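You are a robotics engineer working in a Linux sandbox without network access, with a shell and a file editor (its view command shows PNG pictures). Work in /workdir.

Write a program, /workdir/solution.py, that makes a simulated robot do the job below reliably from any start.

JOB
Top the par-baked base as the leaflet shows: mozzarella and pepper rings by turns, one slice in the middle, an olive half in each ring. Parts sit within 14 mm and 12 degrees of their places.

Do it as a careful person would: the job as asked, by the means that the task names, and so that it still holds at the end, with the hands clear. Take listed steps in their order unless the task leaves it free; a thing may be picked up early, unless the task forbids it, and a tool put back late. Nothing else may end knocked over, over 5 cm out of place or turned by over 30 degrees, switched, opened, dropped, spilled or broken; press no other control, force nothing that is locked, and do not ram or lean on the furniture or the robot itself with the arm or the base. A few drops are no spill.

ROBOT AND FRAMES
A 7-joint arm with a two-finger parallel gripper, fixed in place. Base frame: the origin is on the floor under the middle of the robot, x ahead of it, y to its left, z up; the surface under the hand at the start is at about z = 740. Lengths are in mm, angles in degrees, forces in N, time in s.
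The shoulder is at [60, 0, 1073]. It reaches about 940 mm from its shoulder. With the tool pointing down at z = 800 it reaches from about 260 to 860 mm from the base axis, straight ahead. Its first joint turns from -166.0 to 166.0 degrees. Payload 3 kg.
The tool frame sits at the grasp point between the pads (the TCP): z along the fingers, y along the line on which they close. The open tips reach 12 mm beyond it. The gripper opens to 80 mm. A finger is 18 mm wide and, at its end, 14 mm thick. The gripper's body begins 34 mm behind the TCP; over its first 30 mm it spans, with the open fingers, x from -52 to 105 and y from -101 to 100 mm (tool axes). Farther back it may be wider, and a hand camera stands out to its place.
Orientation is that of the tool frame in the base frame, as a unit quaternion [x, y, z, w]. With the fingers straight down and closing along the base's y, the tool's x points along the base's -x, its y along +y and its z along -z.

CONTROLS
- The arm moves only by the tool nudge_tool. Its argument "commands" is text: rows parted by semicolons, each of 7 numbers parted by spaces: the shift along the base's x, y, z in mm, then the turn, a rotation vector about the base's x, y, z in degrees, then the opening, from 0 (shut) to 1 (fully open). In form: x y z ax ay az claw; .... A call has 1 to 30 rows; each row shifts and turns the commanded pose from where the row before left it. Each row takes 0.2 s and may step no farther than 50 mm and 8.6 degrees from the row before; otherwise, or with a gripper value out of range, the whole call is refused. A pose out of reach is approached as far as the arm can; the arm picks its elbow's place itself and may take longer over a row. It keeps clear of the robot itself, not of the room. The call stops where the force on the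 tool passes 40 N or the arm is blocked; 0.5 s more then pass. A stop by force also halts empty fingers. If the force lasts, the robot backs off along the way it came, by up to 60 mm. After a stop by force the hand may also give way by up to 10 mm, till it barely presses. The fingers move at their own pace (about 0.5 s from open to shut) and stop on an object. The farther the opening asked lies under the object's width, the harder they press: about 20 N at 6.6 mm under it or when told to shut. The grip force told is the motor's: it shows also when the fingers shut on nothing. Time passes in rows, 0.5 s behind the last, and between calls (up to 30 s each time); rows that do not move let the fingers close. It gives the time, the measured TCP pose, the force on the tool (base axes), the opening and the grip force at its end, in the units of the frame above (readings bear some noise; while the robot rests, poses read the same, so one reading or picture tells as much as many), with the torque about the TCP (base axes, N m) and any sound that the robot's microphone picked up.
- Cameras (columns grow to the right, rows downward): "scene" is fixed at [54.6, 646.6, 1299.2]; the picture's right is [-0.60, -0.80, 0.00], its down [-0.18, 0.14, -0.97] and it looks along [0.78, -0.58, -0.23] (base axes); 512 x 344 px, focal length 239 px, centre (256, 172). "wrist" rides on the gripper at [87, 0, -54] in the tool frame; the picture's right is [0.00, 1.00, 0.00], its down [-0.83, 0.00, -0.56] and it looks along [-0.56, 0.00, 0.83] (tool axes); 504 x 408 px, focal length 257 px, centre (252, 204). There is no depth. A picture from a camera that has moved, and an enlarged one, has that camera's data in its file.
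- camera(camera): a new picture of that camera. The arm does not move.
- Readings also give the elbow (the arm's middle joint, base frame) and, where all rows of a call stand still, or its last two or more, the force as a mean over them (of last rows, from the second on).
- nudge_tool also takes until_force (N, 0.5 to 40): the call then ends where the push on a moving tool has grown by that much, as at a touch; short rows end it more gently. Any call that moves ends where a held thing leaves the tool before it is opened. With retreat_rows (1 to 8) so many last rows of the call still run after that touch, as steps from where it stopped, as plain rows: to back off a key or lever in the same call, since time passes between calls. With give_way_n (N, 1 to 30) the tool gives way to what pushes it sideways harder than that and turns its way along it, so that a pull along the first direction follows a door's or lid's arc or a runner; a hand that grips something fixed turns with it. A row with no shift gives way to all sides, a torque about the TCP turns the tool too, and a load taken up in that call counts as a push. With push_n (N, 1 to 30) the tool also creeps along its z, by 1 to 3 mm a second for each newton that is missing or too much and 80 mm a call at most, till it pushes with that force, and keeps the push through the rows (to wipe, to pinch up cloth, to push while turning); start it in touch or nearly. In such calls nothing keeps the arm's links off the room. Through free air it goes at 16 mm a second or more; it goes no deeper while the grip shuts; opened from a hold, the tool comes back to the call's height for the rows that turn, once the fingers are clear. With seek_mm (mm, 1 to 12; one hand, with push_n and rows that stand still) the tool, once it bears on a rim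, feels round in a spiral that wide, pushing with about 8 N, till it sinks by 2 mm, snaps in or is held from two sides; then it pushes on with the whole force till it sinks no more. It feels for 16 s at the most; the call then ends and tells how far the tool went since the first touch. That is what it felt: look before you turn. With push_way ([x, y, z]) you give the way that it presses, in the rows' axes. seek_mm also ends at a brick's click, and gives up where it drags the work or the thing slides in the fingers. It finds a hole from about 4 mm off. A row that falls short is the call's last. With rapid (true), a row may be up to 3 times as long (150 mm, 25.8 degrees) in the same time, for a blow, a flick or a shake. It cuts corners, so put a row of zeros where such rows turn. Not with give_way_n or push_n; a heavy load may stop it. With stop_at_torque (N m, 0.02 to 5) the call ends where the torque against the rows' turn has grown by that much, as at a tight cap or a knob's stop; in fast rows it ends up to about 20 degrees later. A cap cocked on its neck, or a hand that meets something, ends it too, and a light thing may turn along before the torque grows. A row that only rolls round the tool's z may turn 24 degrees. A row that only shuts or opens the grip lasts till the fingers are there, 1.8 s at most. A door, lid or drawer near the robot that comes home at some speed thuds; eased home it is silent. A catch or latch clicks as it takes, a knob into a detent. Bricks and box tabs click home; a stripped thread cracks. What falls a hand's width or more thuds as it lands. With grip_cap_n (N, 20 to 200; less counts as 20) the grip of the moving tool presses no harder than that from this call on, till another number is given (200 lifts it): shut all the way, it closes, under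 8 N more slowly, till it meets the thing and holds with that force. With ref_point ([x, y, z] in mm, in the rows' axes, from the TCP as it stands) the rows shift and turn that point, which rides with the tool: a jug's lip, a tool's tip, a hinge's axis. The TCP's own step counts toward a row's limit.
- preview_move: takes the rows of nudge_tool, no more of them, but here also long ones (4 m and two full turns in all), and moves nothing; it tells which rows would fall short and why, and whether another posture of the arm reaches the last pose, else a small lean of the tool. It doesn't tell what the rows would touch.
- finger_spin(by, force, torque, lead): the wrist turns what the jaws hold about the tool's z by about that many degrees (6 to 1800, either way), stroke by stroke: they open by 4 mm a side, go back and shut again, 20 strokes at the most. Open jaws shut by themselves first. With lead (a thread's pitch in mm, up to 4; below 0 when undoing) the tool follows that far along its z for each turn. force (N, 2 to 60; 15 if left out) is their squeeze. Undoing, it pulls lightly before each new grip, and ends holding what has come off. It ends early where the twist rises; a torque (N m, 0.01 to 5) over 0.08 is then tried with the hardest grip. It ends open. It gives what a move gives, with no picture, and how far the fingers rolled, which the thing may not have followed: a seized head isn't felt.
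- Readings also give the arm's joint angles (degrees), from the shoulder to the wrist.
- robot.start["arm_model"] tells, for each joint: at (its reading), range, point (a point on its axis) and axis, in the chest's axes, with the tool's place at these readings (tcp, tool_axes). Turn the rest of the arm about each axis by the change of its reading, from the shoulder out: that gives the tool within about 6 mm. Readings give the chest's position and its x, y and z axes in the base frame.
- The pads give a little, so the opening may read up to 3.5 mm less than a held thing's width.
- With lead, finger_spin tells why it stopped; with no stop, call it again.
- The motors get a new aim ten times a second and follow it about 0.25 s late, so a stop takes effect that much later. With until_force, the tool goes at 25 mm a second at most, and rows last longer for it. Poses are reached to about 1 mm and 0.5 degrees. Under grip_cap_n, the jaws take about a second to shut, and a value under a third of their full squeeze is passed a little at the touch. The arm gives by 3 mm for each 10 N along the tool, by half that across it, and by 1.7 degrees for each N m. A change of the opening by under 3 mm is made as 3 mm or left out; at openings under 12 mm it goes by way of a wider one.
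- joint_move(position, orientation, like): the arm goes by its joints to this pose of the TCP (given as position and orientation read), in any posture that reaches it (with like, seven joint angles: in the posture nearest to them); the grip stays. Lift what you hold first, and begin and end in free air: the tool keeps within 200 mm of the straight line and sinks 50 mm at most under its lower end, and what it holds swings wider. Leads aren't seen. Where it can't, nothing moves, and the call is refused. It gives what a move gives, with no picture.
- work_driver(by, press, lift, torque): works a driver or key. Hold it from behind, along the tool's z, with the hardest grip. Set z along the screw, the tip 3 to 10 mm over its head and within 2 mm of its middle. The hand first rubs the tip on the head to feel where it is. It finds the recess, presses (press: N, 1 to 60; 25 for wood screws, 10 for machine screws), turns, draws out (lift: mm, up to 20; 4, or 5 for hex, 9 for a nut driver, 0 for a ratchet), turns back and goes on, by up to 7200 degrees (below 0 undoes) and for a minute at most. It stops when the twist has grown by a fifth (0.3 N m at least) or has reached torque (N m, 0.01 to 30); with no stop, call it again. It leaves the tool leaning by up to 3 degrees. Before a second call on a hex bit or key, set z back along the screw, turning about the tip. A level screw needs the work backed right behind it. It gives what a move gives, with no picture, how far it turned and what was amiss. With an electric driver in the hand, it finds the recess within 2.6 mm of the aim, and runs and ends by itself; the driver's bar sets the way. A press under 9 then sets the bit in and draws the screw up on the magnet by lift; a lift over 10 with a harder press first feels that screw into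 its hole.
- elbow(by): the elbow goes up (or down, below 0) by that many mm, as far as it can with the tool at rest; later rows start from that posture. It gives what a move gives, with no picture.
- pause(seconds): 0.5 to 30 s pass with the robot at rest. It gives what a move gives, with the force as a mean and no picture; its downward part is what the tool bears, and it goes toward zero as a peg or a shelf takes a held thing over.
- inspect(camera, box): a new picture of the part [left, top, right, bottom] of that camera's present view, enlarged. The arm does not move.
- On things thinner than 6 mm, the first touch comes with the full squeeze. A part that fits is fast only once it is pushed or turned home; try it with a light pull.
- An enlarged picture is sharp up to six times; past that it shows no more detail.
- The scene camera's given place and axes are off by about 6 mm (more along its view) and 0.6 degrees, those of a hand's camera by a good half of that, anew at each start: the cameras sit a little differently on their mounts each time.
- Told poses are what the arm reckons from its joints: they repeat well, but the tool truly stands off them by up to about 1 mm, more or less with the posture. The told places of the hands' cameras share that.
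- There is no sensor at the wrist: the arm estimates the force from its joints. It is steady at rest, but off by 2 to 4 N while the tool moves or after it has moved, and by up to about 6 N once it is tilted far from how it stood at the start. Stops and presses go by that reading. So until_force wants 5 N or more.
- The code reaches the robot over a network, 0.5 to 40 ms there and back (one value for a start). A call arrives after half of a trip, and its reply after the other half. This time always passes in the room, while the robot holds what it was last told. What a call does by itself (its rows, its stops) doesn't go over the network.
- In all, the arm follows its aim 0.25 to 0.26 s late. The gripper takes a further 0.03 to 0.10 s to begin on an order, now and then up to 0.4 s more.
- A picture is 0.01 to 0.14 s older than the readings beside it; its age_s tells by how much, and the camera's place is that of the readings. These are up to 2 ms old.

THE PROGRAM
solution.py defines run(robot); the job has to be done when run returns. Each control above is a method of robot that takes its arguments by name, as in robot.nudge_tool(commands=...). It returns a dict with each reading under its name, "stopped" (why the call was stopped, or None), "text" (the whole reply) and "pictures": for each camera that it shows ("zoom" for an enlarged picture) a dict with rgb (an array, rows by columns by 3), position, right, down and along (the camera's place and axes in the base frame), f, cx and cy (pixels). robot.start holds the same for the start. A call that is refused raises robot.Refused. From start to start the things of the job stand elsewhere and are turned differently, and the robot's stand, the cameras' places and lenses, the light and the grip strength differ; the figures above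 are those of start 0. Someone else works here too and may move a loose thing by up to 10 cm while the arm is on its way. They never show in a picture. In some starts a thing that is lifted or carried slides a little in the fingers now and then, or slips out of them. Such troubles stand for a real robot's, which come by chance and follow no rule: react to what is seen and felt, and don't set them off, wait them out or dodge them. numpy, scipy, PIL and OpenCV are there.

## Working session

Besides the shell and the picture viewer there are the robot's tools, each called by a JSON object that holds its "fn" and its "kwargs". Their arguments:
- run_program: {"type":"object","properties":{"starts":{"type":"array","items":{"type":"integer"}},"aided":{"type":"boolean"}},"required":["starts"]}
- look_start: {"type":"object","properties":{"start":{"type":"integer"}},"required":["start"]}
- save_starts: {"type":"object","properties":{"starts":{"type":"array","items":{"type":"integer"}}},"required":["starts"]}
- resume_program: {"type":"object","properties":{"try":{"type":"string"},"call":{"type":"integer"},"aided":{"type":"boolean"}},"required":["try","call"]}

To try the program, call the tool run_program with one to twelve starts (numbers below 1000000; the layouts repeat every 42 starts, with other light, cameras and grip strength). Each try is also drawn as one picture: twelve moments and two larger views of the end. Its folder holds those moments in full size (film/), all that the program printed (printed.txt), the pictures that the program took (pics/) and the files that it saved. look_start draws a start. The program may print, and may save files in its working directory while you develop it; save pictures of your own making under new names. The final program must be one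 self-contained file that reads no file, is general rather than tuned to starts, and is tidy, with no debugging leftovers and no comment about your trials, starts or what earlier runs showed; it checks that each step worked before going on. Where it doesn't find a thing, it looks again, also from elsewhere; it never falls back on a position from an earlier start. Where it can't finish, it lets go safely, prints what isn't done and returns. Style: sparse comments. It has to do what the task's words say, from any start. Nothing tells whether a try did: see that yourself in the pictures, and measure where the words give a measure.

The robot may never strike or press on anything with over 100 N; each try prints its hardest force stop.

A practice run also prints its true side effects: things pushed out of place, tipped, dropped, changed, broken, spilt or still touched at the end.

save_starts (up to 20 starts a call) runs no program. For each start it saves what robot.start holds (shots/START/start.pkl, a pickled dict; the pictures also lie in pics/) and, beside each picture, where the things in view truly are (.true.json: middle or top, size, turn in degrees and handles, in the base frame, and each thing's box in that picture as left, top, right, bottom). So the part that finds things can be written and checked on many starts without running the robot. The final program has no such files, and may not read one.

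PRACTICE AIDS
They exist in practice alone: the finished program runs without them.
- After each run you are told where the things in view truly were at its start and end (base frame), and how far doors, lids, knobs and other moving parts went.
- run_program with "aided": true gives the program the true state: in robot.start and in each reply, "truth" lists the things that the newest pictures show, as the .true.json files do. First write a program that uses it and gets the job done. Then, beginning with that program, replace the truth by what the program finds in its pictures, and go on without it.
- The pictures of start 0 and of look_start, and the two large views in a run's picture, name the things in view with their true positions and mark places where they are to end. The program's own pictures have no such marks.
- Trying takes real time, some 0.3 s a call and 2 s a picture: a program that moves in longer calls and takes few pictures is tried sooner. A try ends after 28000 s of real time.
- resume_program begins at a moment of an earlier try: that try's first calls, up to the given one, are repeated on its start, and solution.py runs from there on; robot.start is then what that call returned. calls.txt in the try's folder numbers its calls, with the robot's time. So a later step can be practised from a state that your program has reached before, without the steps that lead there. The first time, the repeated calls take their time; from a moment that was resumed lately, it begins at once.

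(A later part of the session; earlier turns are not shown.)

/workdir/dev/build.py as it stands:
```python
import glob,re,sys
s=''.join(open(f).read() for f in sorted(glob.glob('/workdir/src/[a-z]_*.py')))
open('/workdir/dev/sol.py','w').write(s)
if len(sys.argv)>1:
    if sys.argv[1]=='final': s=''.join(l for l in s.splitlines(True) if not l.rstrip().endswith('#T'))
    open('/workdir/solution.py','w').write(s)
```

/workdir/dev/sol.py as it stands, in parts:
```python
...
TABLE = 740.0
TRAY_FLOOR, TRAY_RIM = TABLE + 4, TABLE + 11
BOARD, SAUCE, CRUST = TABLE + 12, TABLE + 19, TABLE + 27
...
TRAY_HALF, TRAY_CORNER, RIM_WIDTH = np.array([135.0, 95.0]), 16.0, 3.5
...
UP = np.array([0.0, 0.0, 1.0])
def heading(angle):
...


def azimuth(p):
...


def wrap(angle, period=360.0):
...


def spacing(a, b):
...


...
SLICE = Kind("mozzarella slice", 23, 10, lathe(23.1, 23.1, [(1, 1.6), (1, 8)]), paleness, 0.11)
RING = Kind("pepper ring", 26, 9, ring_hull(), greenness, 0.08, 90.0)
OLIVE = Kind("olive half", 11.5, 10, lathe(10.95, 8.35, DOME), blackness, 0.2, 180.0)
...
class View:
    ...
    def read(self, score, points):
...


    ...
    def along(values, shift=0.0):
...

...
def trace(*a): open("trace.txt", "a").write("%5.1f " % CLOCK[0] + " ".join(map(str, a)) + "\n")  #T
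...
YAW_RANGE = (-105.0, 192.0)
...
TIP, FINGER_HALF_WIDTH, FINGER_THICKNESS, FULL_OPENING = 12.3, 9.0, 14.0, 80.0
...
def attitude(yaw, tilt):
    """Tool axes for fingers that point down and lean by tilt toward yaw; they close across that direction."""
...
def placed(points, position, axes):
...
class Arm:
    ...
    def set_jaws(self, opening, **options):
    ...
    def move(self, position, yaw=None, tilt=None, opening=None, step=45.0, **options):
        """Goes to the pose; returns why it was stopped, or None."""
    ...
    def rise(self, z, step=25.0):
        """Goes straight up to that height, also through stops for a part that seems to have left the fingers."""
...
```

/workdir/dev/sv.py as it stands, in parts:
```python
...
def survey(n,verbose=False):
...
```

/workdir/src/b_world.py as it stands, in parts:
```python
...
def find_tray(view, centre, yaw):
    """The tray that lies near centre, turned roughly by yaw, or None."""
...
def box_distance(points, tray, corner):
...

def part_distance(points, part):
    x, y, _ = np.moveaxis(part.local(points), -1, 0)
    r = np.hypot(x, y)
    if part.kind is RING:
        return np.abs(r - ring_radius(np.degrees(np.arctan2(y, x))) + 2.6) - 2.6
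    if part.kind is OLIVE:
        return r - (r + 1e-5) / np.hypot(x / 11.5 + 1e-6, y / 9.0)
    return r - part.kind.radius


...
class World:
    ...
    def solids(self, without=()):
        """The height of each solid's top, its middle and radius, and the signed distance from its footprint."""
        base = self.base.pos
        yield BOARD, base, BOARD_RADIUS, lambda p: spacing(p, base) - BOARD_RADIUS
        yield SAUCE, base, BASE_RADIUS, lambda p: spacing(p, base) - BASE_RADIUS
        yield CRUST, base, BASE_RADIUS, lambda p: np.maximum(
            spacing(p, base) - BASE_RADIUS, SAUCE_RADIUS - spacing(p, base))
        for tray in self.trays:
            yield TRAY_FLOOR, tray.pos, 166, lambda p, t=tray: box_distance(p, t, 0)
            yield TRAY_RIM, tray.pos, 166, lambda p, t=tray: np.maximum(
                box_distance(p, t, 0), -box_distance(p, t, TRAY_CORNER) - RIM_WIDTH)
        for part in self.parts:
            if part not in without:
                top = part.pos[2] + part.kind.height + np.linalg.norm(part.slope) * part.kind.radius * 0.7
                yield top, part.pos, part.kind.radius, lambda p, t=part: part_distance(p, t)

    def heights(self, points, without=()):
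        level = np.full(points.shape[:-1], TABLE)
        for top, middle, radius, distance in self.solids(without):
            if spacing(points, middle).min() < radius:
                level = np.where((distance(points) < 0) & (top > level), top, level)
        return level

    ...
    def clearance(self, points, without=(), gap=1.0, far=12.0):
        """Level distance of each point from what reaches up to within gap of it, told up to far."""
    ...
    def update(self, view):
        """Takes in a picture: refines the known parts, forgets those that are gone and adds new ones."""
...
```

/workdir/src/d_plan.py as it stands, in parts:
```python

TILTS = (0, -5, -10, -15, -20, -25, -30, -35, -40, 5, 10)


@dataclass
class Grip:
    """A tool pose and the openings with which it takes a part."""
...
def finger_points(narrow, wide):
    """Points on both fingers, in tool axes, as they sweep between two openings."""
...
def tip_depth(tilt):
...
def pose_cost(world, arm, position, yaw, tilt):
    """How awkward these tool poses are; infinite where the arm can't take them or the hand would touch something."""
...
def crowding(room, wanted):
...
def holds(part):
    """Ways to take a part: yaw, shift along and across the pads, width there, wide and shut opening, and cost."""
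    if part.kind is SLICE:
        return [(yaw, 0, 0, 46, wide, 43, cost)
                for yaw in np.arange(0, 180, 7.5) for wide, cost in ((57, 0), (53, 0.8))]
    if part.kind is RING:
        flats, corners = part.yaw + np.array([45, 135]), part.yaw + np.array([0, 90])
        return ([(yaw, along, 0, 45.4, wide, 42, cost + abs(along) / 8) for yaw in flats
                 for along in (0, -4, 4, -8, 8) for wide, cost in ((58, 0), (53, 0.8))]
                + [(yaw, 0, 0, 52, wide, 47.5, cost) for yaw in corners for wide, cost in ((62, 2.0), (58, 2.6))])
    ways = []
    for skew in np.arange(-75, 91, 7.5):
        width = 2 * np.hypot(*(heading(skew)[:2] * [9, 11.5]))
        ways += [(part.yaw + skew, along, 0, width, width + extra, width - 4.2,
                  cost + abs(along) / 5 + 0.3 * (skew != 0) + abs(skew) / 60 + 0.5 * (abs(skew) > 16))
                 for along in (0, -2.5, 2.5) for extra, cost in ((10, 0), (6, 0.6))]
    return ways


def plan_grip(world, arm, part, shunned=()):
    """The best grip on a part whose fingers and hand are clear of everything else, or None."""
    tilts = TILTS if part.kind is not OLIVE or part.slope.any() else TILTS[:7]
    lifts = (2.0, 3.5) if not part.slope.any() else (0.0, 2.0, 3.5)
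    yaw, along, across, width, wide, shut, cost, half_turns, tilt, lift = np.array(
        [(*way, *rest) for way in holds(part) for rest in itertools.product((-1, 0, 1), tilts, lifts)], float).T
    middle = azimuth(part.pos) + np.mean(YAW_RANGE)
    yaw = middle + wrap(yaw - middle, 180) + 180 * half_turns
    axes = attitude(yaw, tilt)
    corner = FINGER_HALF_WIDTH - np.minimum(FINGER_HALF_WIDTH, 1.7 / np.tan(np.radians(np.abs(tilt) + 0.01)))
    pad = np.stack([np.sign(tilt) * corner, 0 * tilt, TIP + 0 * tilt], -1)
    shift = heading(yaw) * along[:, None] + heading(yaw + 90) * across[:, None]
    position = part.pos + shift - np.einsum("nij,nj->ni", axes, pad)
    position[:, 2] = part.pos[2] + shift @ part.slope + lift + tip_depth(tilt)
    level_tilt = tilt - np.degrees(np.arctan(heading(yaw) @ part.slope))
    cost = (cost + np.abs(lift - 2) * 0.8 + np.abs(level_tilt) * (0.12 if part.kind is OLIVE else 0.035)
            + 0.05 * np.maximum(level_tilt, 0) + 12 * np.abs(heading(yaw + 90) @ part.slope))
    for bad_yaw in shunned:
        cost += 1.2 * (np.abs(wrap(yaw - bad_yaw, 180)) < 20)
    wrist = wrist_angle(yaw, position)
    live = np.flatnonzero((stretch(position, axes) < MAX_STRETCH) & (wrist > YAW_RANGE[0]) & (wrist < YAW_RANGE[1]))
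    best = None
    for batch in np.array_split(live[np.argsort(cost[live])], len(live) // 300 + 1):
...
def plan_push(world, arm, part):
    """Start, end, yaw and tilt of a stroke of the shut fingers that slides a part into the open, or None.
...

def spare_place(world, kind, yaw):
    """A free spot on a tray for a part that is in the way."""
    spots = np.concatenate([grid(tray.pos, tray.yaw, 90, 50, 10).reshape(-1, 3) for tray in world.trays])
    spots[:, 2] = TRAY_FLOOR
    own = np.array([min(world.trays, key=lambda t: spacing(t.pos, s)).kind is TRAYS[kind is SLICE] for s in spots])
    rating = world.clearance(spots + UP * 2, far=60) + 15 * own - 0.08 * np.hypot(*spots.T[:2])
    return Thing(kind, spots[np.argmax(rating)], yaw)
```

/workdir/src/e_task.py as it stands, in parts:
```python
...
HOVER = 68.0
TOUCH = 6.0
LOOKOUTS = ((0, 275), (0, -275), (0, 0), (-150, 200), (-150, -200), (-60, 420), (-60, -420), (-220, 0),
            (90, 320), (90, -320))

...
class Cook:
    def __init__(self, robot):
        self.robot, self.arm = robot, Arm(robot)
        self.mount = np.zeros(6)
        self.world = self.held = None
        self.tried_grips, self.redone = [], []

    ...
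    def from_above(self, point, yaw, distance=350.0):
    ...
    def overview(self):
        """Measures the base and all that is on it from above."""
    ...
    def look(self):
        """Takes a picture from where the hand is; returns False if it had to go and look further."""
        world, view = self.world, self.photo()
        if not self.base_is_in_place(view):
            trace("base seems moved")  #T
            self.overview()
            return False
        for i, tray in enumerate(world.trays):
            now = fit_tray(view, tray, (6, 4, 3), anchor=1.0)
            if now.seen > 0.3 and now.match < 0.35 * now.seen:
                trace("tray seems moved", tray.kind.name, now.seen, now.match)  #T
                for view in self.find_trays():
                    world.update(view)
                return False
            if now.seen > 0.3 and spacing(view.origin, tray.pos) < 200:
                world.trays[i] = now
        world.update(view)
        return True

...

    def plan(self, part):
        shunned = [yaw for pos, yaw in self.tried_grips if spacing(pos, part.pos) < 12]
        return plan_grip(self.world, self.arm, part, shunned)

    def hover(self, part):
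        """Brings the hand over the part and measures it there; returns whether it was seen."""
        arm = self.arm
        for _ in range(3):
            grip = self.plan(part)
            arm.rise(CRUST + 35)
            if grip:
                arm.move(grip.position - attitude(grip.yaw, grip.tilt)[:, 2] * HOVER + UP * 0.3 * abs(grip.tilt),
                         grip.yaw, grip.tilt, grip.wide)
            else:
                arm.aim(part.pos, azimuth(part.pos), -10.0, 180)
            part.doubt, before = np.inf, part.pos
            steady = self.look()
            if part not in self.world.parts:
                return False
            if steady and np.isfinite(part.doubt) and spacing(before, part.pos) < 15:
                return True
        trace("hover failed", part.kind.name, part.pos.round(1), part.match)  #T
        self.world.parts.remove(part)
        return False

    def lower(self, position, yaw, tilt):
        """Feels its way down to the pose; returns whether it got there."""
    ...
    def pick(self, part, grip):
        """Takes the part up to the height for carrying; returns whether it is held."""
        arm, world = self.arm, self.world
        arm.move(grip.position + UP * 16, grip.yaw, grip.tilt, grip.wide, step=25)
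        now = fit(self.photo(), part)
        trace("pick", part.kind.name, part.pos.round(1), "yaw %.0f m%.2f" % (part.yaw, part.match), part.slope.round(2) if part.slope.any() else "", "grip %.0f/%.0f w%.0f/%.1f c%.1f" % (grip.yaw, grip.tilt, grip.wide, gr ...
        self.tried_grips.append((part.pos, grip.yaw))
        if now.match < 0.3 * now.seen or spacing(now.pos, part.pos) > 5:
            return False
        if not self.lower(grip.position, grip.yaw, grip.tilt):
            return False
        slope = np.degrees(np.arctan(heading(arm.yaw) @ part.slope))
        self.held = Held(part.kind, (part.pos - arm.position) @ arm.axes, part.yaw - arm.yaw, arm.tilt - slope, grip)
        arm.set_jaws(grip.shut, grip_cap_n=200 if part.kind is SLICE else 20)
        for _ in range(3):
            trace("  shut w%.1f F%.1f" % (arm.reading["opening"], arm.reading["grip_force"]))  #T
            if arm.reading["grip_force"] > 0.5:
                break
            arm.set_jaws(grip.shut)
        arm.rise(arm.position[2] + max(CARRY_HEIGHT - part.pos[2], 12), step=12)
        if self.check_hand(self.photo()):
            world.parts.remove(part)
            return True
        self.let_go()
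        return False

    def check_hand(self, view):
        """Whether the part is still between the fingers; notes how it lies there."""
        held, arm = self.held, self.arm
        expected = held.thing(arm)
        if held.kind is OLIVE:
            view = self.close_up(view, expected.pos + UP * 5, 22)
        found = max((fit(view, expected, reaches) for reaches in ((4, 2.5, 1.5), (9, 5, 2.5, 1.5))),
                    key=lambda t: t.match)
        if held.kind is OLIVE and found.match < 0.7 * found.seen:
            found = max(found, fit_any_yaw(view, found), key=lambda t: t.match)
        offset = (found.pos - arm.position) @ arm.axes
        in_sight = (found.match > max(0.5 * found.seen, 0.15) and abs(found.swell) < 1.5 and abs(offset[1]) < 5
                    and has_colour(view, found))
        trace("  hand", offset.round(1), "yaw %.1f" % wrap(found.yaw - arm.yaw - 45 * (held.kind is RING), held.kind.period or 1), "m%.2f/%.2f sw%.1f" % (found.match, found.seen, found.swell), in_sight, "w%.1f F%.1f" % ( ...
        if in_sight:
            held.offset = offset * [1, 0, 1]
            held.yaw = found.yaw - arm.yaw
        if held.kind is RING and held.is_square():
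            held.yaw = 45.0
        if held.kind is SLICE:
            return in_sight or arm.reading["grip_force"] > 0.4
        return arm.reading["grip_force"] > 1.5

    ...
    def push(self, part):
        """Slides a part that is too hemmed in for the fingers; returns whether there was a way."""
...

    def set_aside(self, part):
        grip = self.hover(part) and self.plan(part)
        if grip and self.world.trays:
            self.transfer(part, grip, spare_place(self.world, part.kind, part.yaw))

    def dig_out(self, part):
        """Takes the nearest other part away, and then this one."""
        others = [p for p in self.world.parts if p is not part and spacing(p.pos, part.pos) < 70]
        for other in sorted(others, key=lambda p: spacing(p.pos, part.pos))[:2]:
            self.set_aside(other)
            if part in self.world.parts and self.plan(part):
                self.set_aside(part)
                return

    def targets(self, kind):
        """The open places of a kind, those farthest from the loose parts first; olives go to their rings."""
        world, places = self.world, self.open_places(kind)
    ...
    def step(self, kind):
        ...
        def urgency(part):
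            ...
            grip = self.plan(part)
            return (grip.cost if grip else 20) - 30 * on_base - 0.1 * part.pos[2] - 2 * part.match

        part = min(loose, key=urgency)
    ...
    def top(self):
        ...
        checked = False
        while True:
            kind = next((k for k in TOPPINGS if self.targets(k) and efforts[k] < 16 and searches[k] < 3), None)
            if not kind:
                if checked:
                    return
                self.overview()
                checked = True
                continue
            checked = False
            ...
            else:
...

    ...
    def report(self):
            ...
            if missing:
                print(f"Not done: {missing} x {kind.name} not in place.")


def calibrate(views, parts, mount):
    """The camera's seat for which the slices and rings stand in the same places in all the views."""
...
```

View /tmp/m.png

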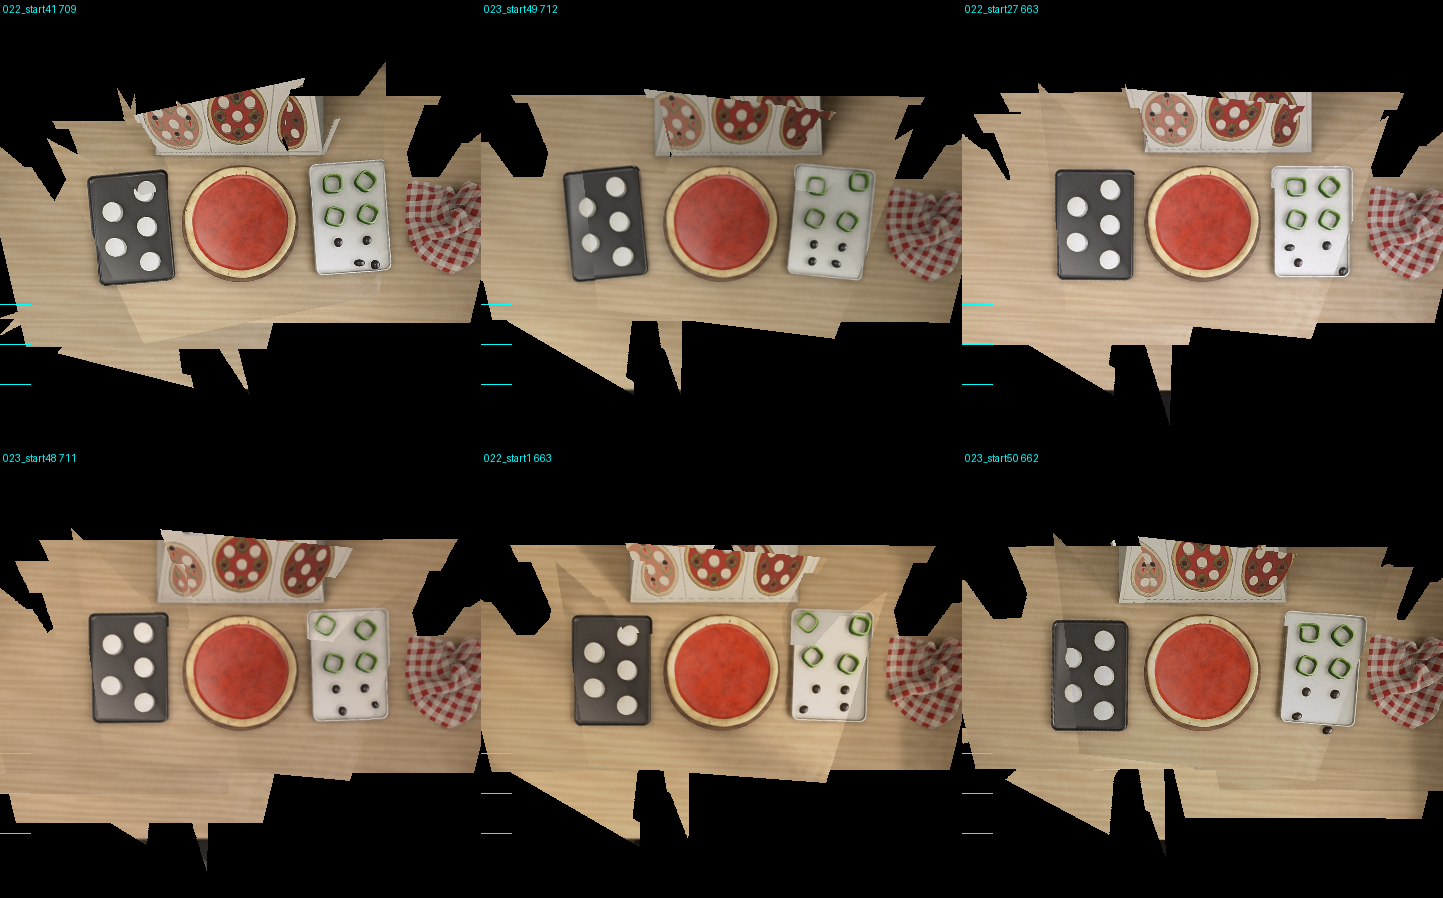

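```bash
cd /workdir; cp -r src src_023; python3 - <<'E'
def sub(f,a,b):
    s=open('src/'+f).read(); assert s.count(a)==1,(f,a,s.count(a)); open('src/'+f,'w').write(s.replace(a,b))
sub('b_world.py','''        for tray in self.trays:
            yield TRAY_FLOOR, tray.pos, 166, lambda p, t=tray: box_distance(p, t, 0)
            yield TRAY_RIM, tray.pos, 166, lambda p, t=tray: np.maximum(
                box_distance(p, t, 0), -box_distance(p, t, TRAY_CORNER) - RIM_WIDTH)
''','''        for tray in self.trays:
            if tray not in without:
                yield TRAY_FLOOR, tray.pos, 166, lambda p, t=tray: box_distance(p, t, 0)
                yield TRAY_RIM, tray.pos, 166, lambda p, t=tray: np.maximum(
                    box_distance(p, t, 0), -box_distance(p, t, TRAY_CORNER) - RIM_WIDTH)
''')
sub('b_world.py','''    def heights(self, points, without=()):
''','''    def load(self, tray):
        """The tray and the parts on it."""
        return [tray] + [part for part in self.parts if box_distance(part.pos, tray, 0) < 0]

    def heights(self, points, without=()):
''')
sub('b_world.py','''def part_distance(points, part):
''','''def near_end(tray):
    """The direction along the tray toward the robot."""
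    return tray.yaw + 180 * (heading(tray.yaw) @ tray.pos > 0)


def shift(things, motion):
    for thing in things:
        thing.pos = thing.pos + motion


def part_distance(points, part):
''')
sub('d_plan.py','''    shift = heading(yaw) * along[:, None] + heading(yaw + 90) * across[:, None]
    position = part.pos + shift - np.einsum("nij,nj->ni", axes, pad)
    position[:, 2] = part.pos[2] + shift @ part.slope + lift + tip_depth(tilt)
''','''    offset = heading(yaw) * along[:, None]
    position = part.pos + offset - np.einsum("nij,nj->ni", axes, pad)
    position[:, 2] = part.pos[2] + offset @ part.slope + lift + tip_depth(tilt)
''')
sub('d_plan.py','yaw, along, across, width, wide','yaw, along, width, wide')
sub('d_plan.py','yaw, shift along and across the pads, width there','yaw, shift along the pads, width there')
sub('d_plan.py','(yaw, 0, 0, 46, wide, 43, cost)','(yaw, 0, 46, wide, 43, cost)')
sub('d_plan.py','(yaw, along, 0, 45.4,','(yaw, along, 45.4,')
sub('d_plan.py','(yaw, 0, 0, 52,','(yaw, 0, 52,')
sub('d_plan.py','(part.yaw + skew, along, 0, width,','(part.yaw + skew, along, width,')
sub('d_plan.py','''def spare_place(world, kind, yaw):
''','''def plan_haul(world, arm, part, tray, limit):
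    """The least slide of its tray toward the robot after which a part can be got at, or None."""
    load = world.load(tray)
    for distance in np.arange(50, limit + 1, 30):
        motion = distance * heading(near_end(tray))
        shift(load, motion)
        way = plan_grip(world, arm, part) or plan_push(world, arm, part)
        shift(load, -motion)
        if way:
            return motion
    return None


def plan_rim_grip(world, arm, tray):
    """A grip on the rim at the tray's near end, or None."""
    end, middle = near_end(tray), azimuth(tray.pos) + np.mean(YAW_RANGE)
    across, yaw = np.array([*itertools.product(np.arange(-65, 66, 5), middle + wrap(end + [-90, 90] - middle))]).T
    position = (tray.pos + heading(end) * (TRAY_HALF[0] - RIM_WIDTH / 2) + heading(end + 90) * across[:, None]
                + UP * (TRAY_FLOOR - TABLE + 2 + TIP))
    fingers = placed(finger_points(RIM_WIDTH, RIM_OPENING), position, attitude(yaw, 0.0))
    cost = (np.abs(across) / 40 + crowding(world.clearance(fingers, [tray]).min(axis=1), 6.0)
            + pose_cost(world, arm, position, yaw, 0 * yaw))
    i = np.argmin(cost)
    return Grip(position[i], yaw[i], 0.0, RIM_OPENING, 0.0, cost[i]) if np.isfinite(cost[i]) else None


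def spare_place(world, kind, yaw):
''')
sub('d_plan.py','middle + wrap(end + [-90, 90] - middle)','middle + wrap(end + SIDES - middle)') if 0 else None
sub('d_plan.py','middle + wrap(end + [-90, 90] - middle))]).T','middle + wrap(np.array([-90, 90]) + end - middle))]).T')
sub('d_plan.py','''TILTS = (0, -5, -10, -15, -20, -25, -30, -35, -40, 5, 10)
''','''TILTS = (0, -5, -10, -15, -20, -25, -30, -35, -40, 5, 10)
RIM_OPENING = 18.0
''')
sub('e_task.py','self.tried_grips, self.redone = [], []','self.tried_grips, self.visits, self.redone = [], [], []\n        self.tray_homes = {}')
sub('e_task.py','''            if arm.reading["grip_force"] > 0.5:
''','''            if arm.reading["grip_force"] > 0.5 and arm.reading["opening"] > grip.shut - 1.8:
''')
sub('e_task.py','''            held.yaw = found.yaw - arm.yaw
''','''            trust = np.clip((found.match / found.seen - 0.65) / 0.3, 0.2, 1)
            held.yaw += trust * wrap(found.yaw - arm.yaw - held.yaw, held.kind.period or 360)
''')
sub('e_task.py','''    def set_aside(self, part):
''','''    def slide(self, tray, motion):
        """Takes a tray by its rim and slides it over the table."""
        arm, world = self.arm, self.world
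        self.tray_homes.setdefault(tray.kind, tray.pos)
        grip = plan_rim_grip(world, arm, tray)
        trace("slide", tray.kind.name, tray.pos.round(1), "%.1f" % tray.yaw, motion.round(1), grip and (grip.position.round(1), "%.0f c%.1f" % (grip.yaw, grip.cost)))  #T
        if not grip:
            return
        arm.rise(CRUST + 35)
        arm.move(grip.position + UP * HOVER, grip.yaw, grip.tilt, grip.wide)
        grip = self.look() and plan_rim_grip(world, arm, tray)
        if not grip:
            return
        arm.move(grip.position + UP * 16, grip.yaw, grip.tilt, step=25)
        if self.lower(grip.position, grip.yaw, grip.tilt):
            arm.set_jaws(grip.shut, grip_cap_n=20)
            start = arm.position
            trace("  rim w%.1f F%.1f" % (arm.reading["opening"], arm.reading["grip_force"]))  #T
            arm.move(grip.position + motion, step=5, until_force=15)
            trace("  rim w%.1f F%.1f" % (arm.reading["opening"], arm.reading["grip_force"]), arm.reading["contact_force"])  #T
            arm.set_jaws(grip.wide)
            shift(world.load(tray), (arm.position - start) * [1, 1, 0])
        arm.rise(arm.position[2] + 14, step=8)
        view = self.from_above(tray.pos, world.facing)
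        found = find_tray(view, tray.pos, tray.yaw)
        trace("  ->", tray.pos.round(1), found and (found.pos.round(1), "%.1f m%.2f" % (found.yaw, found.match)))  #T
        if found:
            tray.pos, tray.yaw = found.pos, found.yaw
        world.update(view)

    def haul(self, part):
        """Draws the tray of a part that can't be got at nearer; returns whether that promised to help."""
        for tray in self.world.trays:
            if part in self.world.load(tray):
                limit = MAX_HAUL - spacing(tray.pos, self.tray_homes.get(tray.kind, tray.pos))
                motion = plan_haul(self.world, self.arm, part, tray, limit)
                if motion is not None:
                    self.slide(tray, motion)
                    return True
        return False

    def displaced_trays(self):
        return [tray for tray in self.world.trays if spacing(tray.pos, self.tray_homes.get(tray.kind, tray.pos)) > 15]

    def put_back_trays(self):
        for _ in range(4):
            for tray in self.displaced_trays():
                self.slide(tray, self.tray_homes[tray.kind] - tray.pos)

    def set_aside(self, part):
''')
sub('e_task.py','''                world.trays[i] = now
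''','''                tray.pos, tray.yaw = now.pos, now.yaw
''')
sub('e_task.py','for i, tray in enumerate(world.trays):','for tray in world.trays:')
sub('e_task.py','''        grip = self.plan(part)
        if not grip or grip.cost > 3.2:
            if self.push(part):
                return
            if not grip:
                self.dig_out(part)
                return
''','''        grip, tries = self.plan(part), self.tries(part)
        self.visits.append(part.pos)
        if not grip or (grip.cost > 3.2) != (tries % 3 == 2):
            remedies = [self.push, self.haul, self.dig_out][:1 if grip else 3]
            if any(remedy(part) for remedy in np.roll(remedies, -(tries // 2))) or not grip:
                return
''')
sub('e_task.py','''            return (grip.cost if grip else 20) - 30 * on_base - 0.1 * part.pos[2] - 2 * part.match
''','''            return ((grip.cost if grip else 20) + 3 * self.tries(part)
                    - 30 * on_base - 0.1 * part.pos[2] - 2 * part.match)
''')
sub('e_task.py','''    def plan(self, part):
''','''    def tries(self, part):
        return sum(spacing(pos, part.pos) < 8 for pos in self.visits)

    def plan(self, part):
''')
sub('e_task.py','''        """Takes the nearest other part away, and then this one."""
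''','''        """Takes the nearest other part away, and then this one; returns whether there was such a part."""
''')
sub('e_task.py','''                self.set_aside(part)
                return

''','''                self.set_aside(part)
                break
        return bool(others)

''')
sub('e_task.py','TOUCH = 6.0\n','TOUCH = 6.0\nMAX_HAUL = 170.0\n')
sub('e_task.py','efforts[k] < 16','efforts[k] < 25')
sub('e_task.py','''                if checked:
                    return
                self.overview()
''','''                if checked:
                    return
                self.put_back_trays()
                self.overview()
''')
sub('e_task.py','''                print(f"Not done: {missing} x {kind.name} not in place.")
''','''                print(f"Not done: {missing} x {kind.name} not in place.")
        for tray in self.displaced_trays():
            print(f"Not done: the {tray.kind.name} is not back in its place.")
''')
E
cd dev; python3 build.py dev; cat > t19.py <<'E'
from sv import *
import time
class FA: yaw=0.
for n,pos,kind in(('023_start49',(817,-405),RING),('023_start52',(269.5,871),SLICE)):
    R,W,m,V=survey(n); FA.yaw=W.facing
    p=min((p for p in W.parts if p.kind is kind),key=lambda p:spacing(p.pos,np.array(pos)))
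    if kind is SLICE: p.pos=np.array([*pos,744.])
    W.parts=[q for q in W.parts if q is p or q.kind is not kind]
    tray=[t for t in W.trays if p in W.load(t)][0]; t0=time.time()
    print(p.pos,plan_grip(W,FA,p),plan_push(W,FA,p),plan_haul(W,FA,p,tray,170),plan_rim_grip(W,FA,tray),time.time()-t0)
E
python3 t19.py
```

```text
[ 816.28631224 -404.74493497  744.        ] None None [-49.7826691    4.65680764   0.        ] Grip(position=array([ 585.69608067, -325.05950431,  758.3       ]), yaw=np.float64(84.65594642957839), tilt=0.0, wide=18.0, shut=0.0, cost=np.float64(0.449473251371186)) 0.662308931350708
[269.5 871.  744. ] None None [-37.45528831 -33.1225207    0.        ] Grip(position=array([110.43660455, 704.40697882, 758.3       ]), yaw=np.float64(131.4870241307709), tilt=0.0, wide=18.0, shut=0.0, cost=np.float64(0.2680090876870005)) 0.07336091995239258
```

```bash
cd /workdir; python3 - <<'E'
def sub(f,a,b):
    s=open('src/'+f).read(); assert s.count(a)==1,(f,a,s.count(a)); open('src/'+f,'w').write(s.replace(a,b))
sub('e_task.py','''trust = np.clip((found.match / found.seen - 0.65) / 0.3, 0.2, 1)''','''trust = np.clip((found.match / found.seen - 0.65) / 0.3, 0.2, 1) if held.kind is OLIVE else 1''')
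E
cd dev; python3 build.py dev; cat ../odd.sh
```

```text
#!/bin/bash
# prints the unusual lines of the traces
for d in /workdir/runs/$1*; do echo "== $(basename $d) $(head -1 $d/trace.txt | cut -c7-) picks $(grep -c pick $d/trace.txt) $(cat $d/printed.txt | tr '\n' ' ')"; grep -E "push|failed|STOP|False|LOST|seems|search|MOVED|put .* 744" $d/trace.txt | cut -c1-${2:-150}; done
```

{"fn": "run_program", "kwargs": {"starts": [48,49,52]}}

```text
start 48: the program ran to its end; ended at 317 s after 243 calls; force stops 0; side effects: none; picture: runs/024_start48/film.png
truly, at the start (base frame, mm): mozzarella slice middle [336.0, 568.0, 749.0], turned 1.0 degrees; mozzarella slice middle [308.0, 654.0, 749.0], turned 99.0 degrees; mozzarella slice middle [395.0, 629.0, 749.0], turned 55.0 degrees; mozzarella slice middle [381.0, 723.0, 749.0], turned -145.0 degrees; mozzarella slice middle [455.0, 690.0, 749.0], turned -116.0 degrees; green pepper ring middle [786.0, 386.0, 748.0], turned -119.0 degrees; green pepper ring middle [843.0, 313.0, 748.0], turned 139.0 degrees; green pepper ring middle [730.0, 309.0, 748.0], turned 73.0 degrees; green pepper ring middle [789.0, 255.0, 748.0], turned 64.0 degrees; black olive half middle [691.0, 260.0, 749.0], turned -135.0 degrees; black olive half middle [742.0, 212.0, 749.0], turned -145.0 degrees; black olive half middle [664.0, 211.0, 749.0], turned 49.0 degrees; black olive half middle [734.0, 162.0, 749.0], turned -78.0 degrees; black tray middle [367.0, 657.0, 745.0], turned -44.0 degrees
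truly, at the end (base frame, mm): mozzarella slice middle [628.0, 454.0, 764.0], turned -59.0 degrees; mozzarella slice middle [552.0, 455.0, 764.0], turned 76.0 degrees; mozzarella slice middle [552.0, 377.0, 764.0], turned 48.0 degrees; mozzarella slice middle [476.0, 454.0, 764.0], turned 140.0 degrees; mozzarella slice middle [552.0, 530.0, 764.0], turned -116.0 degrees; green pepper ring middle [607.0, 400.0, 763.0], turned 45.0 degrees; green pepper ring middle [606.0, 508.0, 763.0], turned 135.0 degrees; green pepper ring middle [499.0, 507.0, 763.0], turned 45.0 degrees; green pepper ring middle [499.0, 401.0, 763.0], turned 45.0 degrees; black olive half middle [605.0, 508.0, 764.0], turned -42.0 degrees; black olive half middle [499.0, 507.0, 764.0], turned -45.0 degrees; black olive half middle [498.0, 401.0, 764.0], turned 134.0 degrees; black olive half middle [606.0, 400.0, 764.0], turned -45.0 degrees; par-baked base middle [553.0, 454.0, 759.0], turned -45.0 degrees; round serving board middle [553.0, 454.0, 746.0], turned -45.0 degrees

start 49: the program ran to its end; ended at 361 s after 278 calls; force stops 0; side effects: none; picture: runs/024_start49/film.png
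truly, at the start (base frame, mm): mozzarella slice middle [630.0, 169.0, 749.0], turned -39.0 degrees; mozzarella slice middle [663.0, 253.0, 749.0], turned 59.0 degrees; mozzarella slice middle [714.0, 178.0, 749.0], turned 15.0 degrees; mozzarella slice middle [748.0, 263.0, 749.0], turned 177.0 degrees; mozzarella slice middle [799.0, 188.0, 749.0], turned -156.0 degrees; green pepper ring middle [807.0, -305.0, 748.0], turned 39.0 degrees; green pepper ring middle [817.0, -405.0, 748.0], turned -45.0 degrees; green pepper ring middle [727.0, -298.0, 748.0], turned 20.0 degrees; green pepper ring middle [720.0, -378.0, 748.0], turned 12.0 degrees; black tray middle [710.0, 218.0, 745.0], turned -84.0 degrees; par-baked base middle [712.0, -70.0, 759.0], turned -90.0 degrees; round serving board middle [712.0, -70.0, 746.0], turned -90.0 degrees
truly, at the end (base frame, mm): mozzarella slice middle [661.0, -19.0, 764.0], turned -97.0 degrees; mozzarella slice middle [768.0, -16.0, 764.0], turned 37.0 degrees; mozzarella slice middle [767.0, -124.0, 764.0], turned -24.0 degrees; mozzarella slice middle [659.0, -125.0, 764.0], turned 155.0 degrees; mozzarella slice middle [713.0, -71.0, 764.0], turned -171.0 degrees; green pepper ring middle [791.0, -69.0, 763.0], turned 91.0 degrees; green pepper ring middle [714.0, -147.0, 763.0], turned 1.0 degrees; green pepper ring middle [715.0, 6.0, 763.0], turned 91.0 degrees; green pepper ring middle [637.0, -71.0, 763.0], turned 1.0 degrees; black olive half middle [715.0, 6.0, 764.0], turned -89.0 degrees; black olive half middle [792.0, -67.0, 764.0], turned -89.0 degrees; black olive half middle [638.0, -71.0, 764.0], turned -91.0 degrees; black olive half middle [715.0, -147.0, 764.0], turned -91.0 degrees; par-baked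 base middle [712.0, -70.0, 759.0], turned -90.0 degrees; round serving board middle [712.0, -70.0, 746.0], turned -90.0 degrees

start 52: the program ran to its end; ended at 337 s after 255 calls; force stops 0; side effects: none; picture: runs/024_start52/film.png
truly, at the start (base frame, mm): mozzarella slice middle [173.0, 707.0, 749.0], turned -3.0 degrees; mozzarella slice middle [151.0, 794.0, 749.0], turned 95.0 degrees; mozzarella slice middle [237.0, 763.0, 749.0], turned 51.0 degrees; mozzarella slice middle [216.0, 851.0, 749.0], turned -147.0 degrees; mozzarella slice middle [300.0, 820.0, 749.0], turned -120.0 degrees; green pepper ring middle [652.0, 505.0, 748.0], turned -17.0 degrees; green pepper ring middle [719.0, 429.0, 748.0], turned 16.0 degrees; green pepper ring middle [581.0, 440.0, 748.0], turned 71.0 degrees; green pepper ring middle [638.0, 383.0, 748.0], turned 62.0 degrees; black olive half middle [540.0, 392.0, 749.0], turned -137.0 degrees; black olive half middle [619.0, 306.0, 749.0], turned 33.0 degrees; black olive half middle [511.0, 362.0, 749.0], turned -148.0 degrees; black olive half middle [525.0, 323.0, 749.0], turned -136.0 degrees; par-baked base middle [412.0, 595.0, 759.0], turned -45.0 degrees; round serving board middle [412.0, 595.0, 746.0], turned -45.0 degrees; black tray middle [210.0, 793.0, 745.0], turned -48.0 degrees
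truly, at the end (base frame, mm): mozzarella slice middle [488.0, 592.0, 764.0], turned -80.0 degrees; mozzarella slice middle [412.0, 594.0, 764.0], turned 85.0 degrees; mozzarella slice middle [409.0, 518.0, 764.0], turned 34.0 degrees; mozzarella slice middle [335.0, 599.0, 764.0], turned 113.0 degrees; mozzarella slice middle [414.0, 670.0, 764.0], turned -137.0 degrees; green pepper ring middle [357.0, 543.0, 763.0], turned 43.0 degrees; green pepper ring middle [464.0, 539.0, 763.0], turned 43.0 degrees; green pepper ring middle [360.0, 650.0, 763.0], turned 43.0 degrees; green pepper ring middle [468.0, 648.0, 763.0], turned 42.0 degrees; black olive half middle [361.0, 651.0, 764.0], turned -47.0 degrees; black olive half middle [464.0, 540.0, 764.0], turned 132.0 degrees; black olive half middle [468.0, 648.0, 764.0], turned -45.0 degrees; black olive half middle [358.0, 543.0, 764.0], turned -48.0 degrees; par-baked base middle [412.0, 595.0, 759.0], turned -45.0 degrees; round serving board middle [412.0, 595.0, 746.0], turned -45.0 degrees; white tray middle [606.0, 408.0, 745.0], turned -45.0 degrees
```

```bash
cd /workdir; sed -i 's/push|failed/push|slide|rim w|failed/' odd.sh; ./odd.sh 024 190; grep -A3 " slide " runs/024_start49/trace.txt | grep -e "->"; grep -A3 " slide " runs/024_start52/trace.txt | grep -e "->"
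```

```text
== 024_start48 mount [ 4.7  3.7 -6.3 -0.2  0.   0.3] base [551.5 454.5 759. ] facing 45.0 [5, 4, 4] 2 picks 14 
 88.0    STOP stopped in row 1: the held thing left the tool; the commanded pose is now the measured one [306.5 655.  766.8] [306.2 654.7 794.4] [-0.6, 0.8, 0.2]
== 024_start49 mount [-2.   0.6  5.5 -0.  -0.2  0.1] base [713.1 -70.7 759. ] facing 0.5 [5, 4, 4] 2 picks 14 
203.2 push pepper ring [ 816.5 -404.7  744. ] None
203.2 slide white tray [ 718.5 -337.6  740. ] -5.4 [-49.8   4.7   0. ] (array([ 585.9, -325. ,  758.3]), '-95 c0.4')
212.5   rim w2.9 F16.5
215.4   rim w2.9 F16.0 [3.0, -0.9, 0.4]
226.2 push pepper ring [ 766.9 -400.1  744. ] (array([ 764.7, -400.1,  761. ]), array([ 739.3, -374.7,  761. ]), '0/10')
336.6 slide white tray [ 669.6 -333.5  740. ] -5.6 [48.9 -4.1  0. ] (array([ 537. , -320.5,  758.3]), '84 c0.3')
345.4   rim w2.9 F16.6
348.1   rim w2.9 F17.0 [0.9, -1.2, -2.0]
== 024_start52 mount [-2.7 -1.3  7.   0.  -0.2  0.3] base [411.9 595.2 759. ] facing 43.1 [5, 4, 4] 2 picks 14 
206.5 push pepper ring [719.  429.5 744. ] (array([719. , 429.5, 759.3]), array([684.2, 438.8, 759.3]), '57/0')
222.5   -> [ 668.1 -332.6  740. ] (array([ 669.6, -333.3,  740. ]), '-5.6 m1.00')
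354.5   -> [ 718.5 -336.6  740. ] (array([ 719. , -338.2,  740. ]), '-6.1 m1.00')
```

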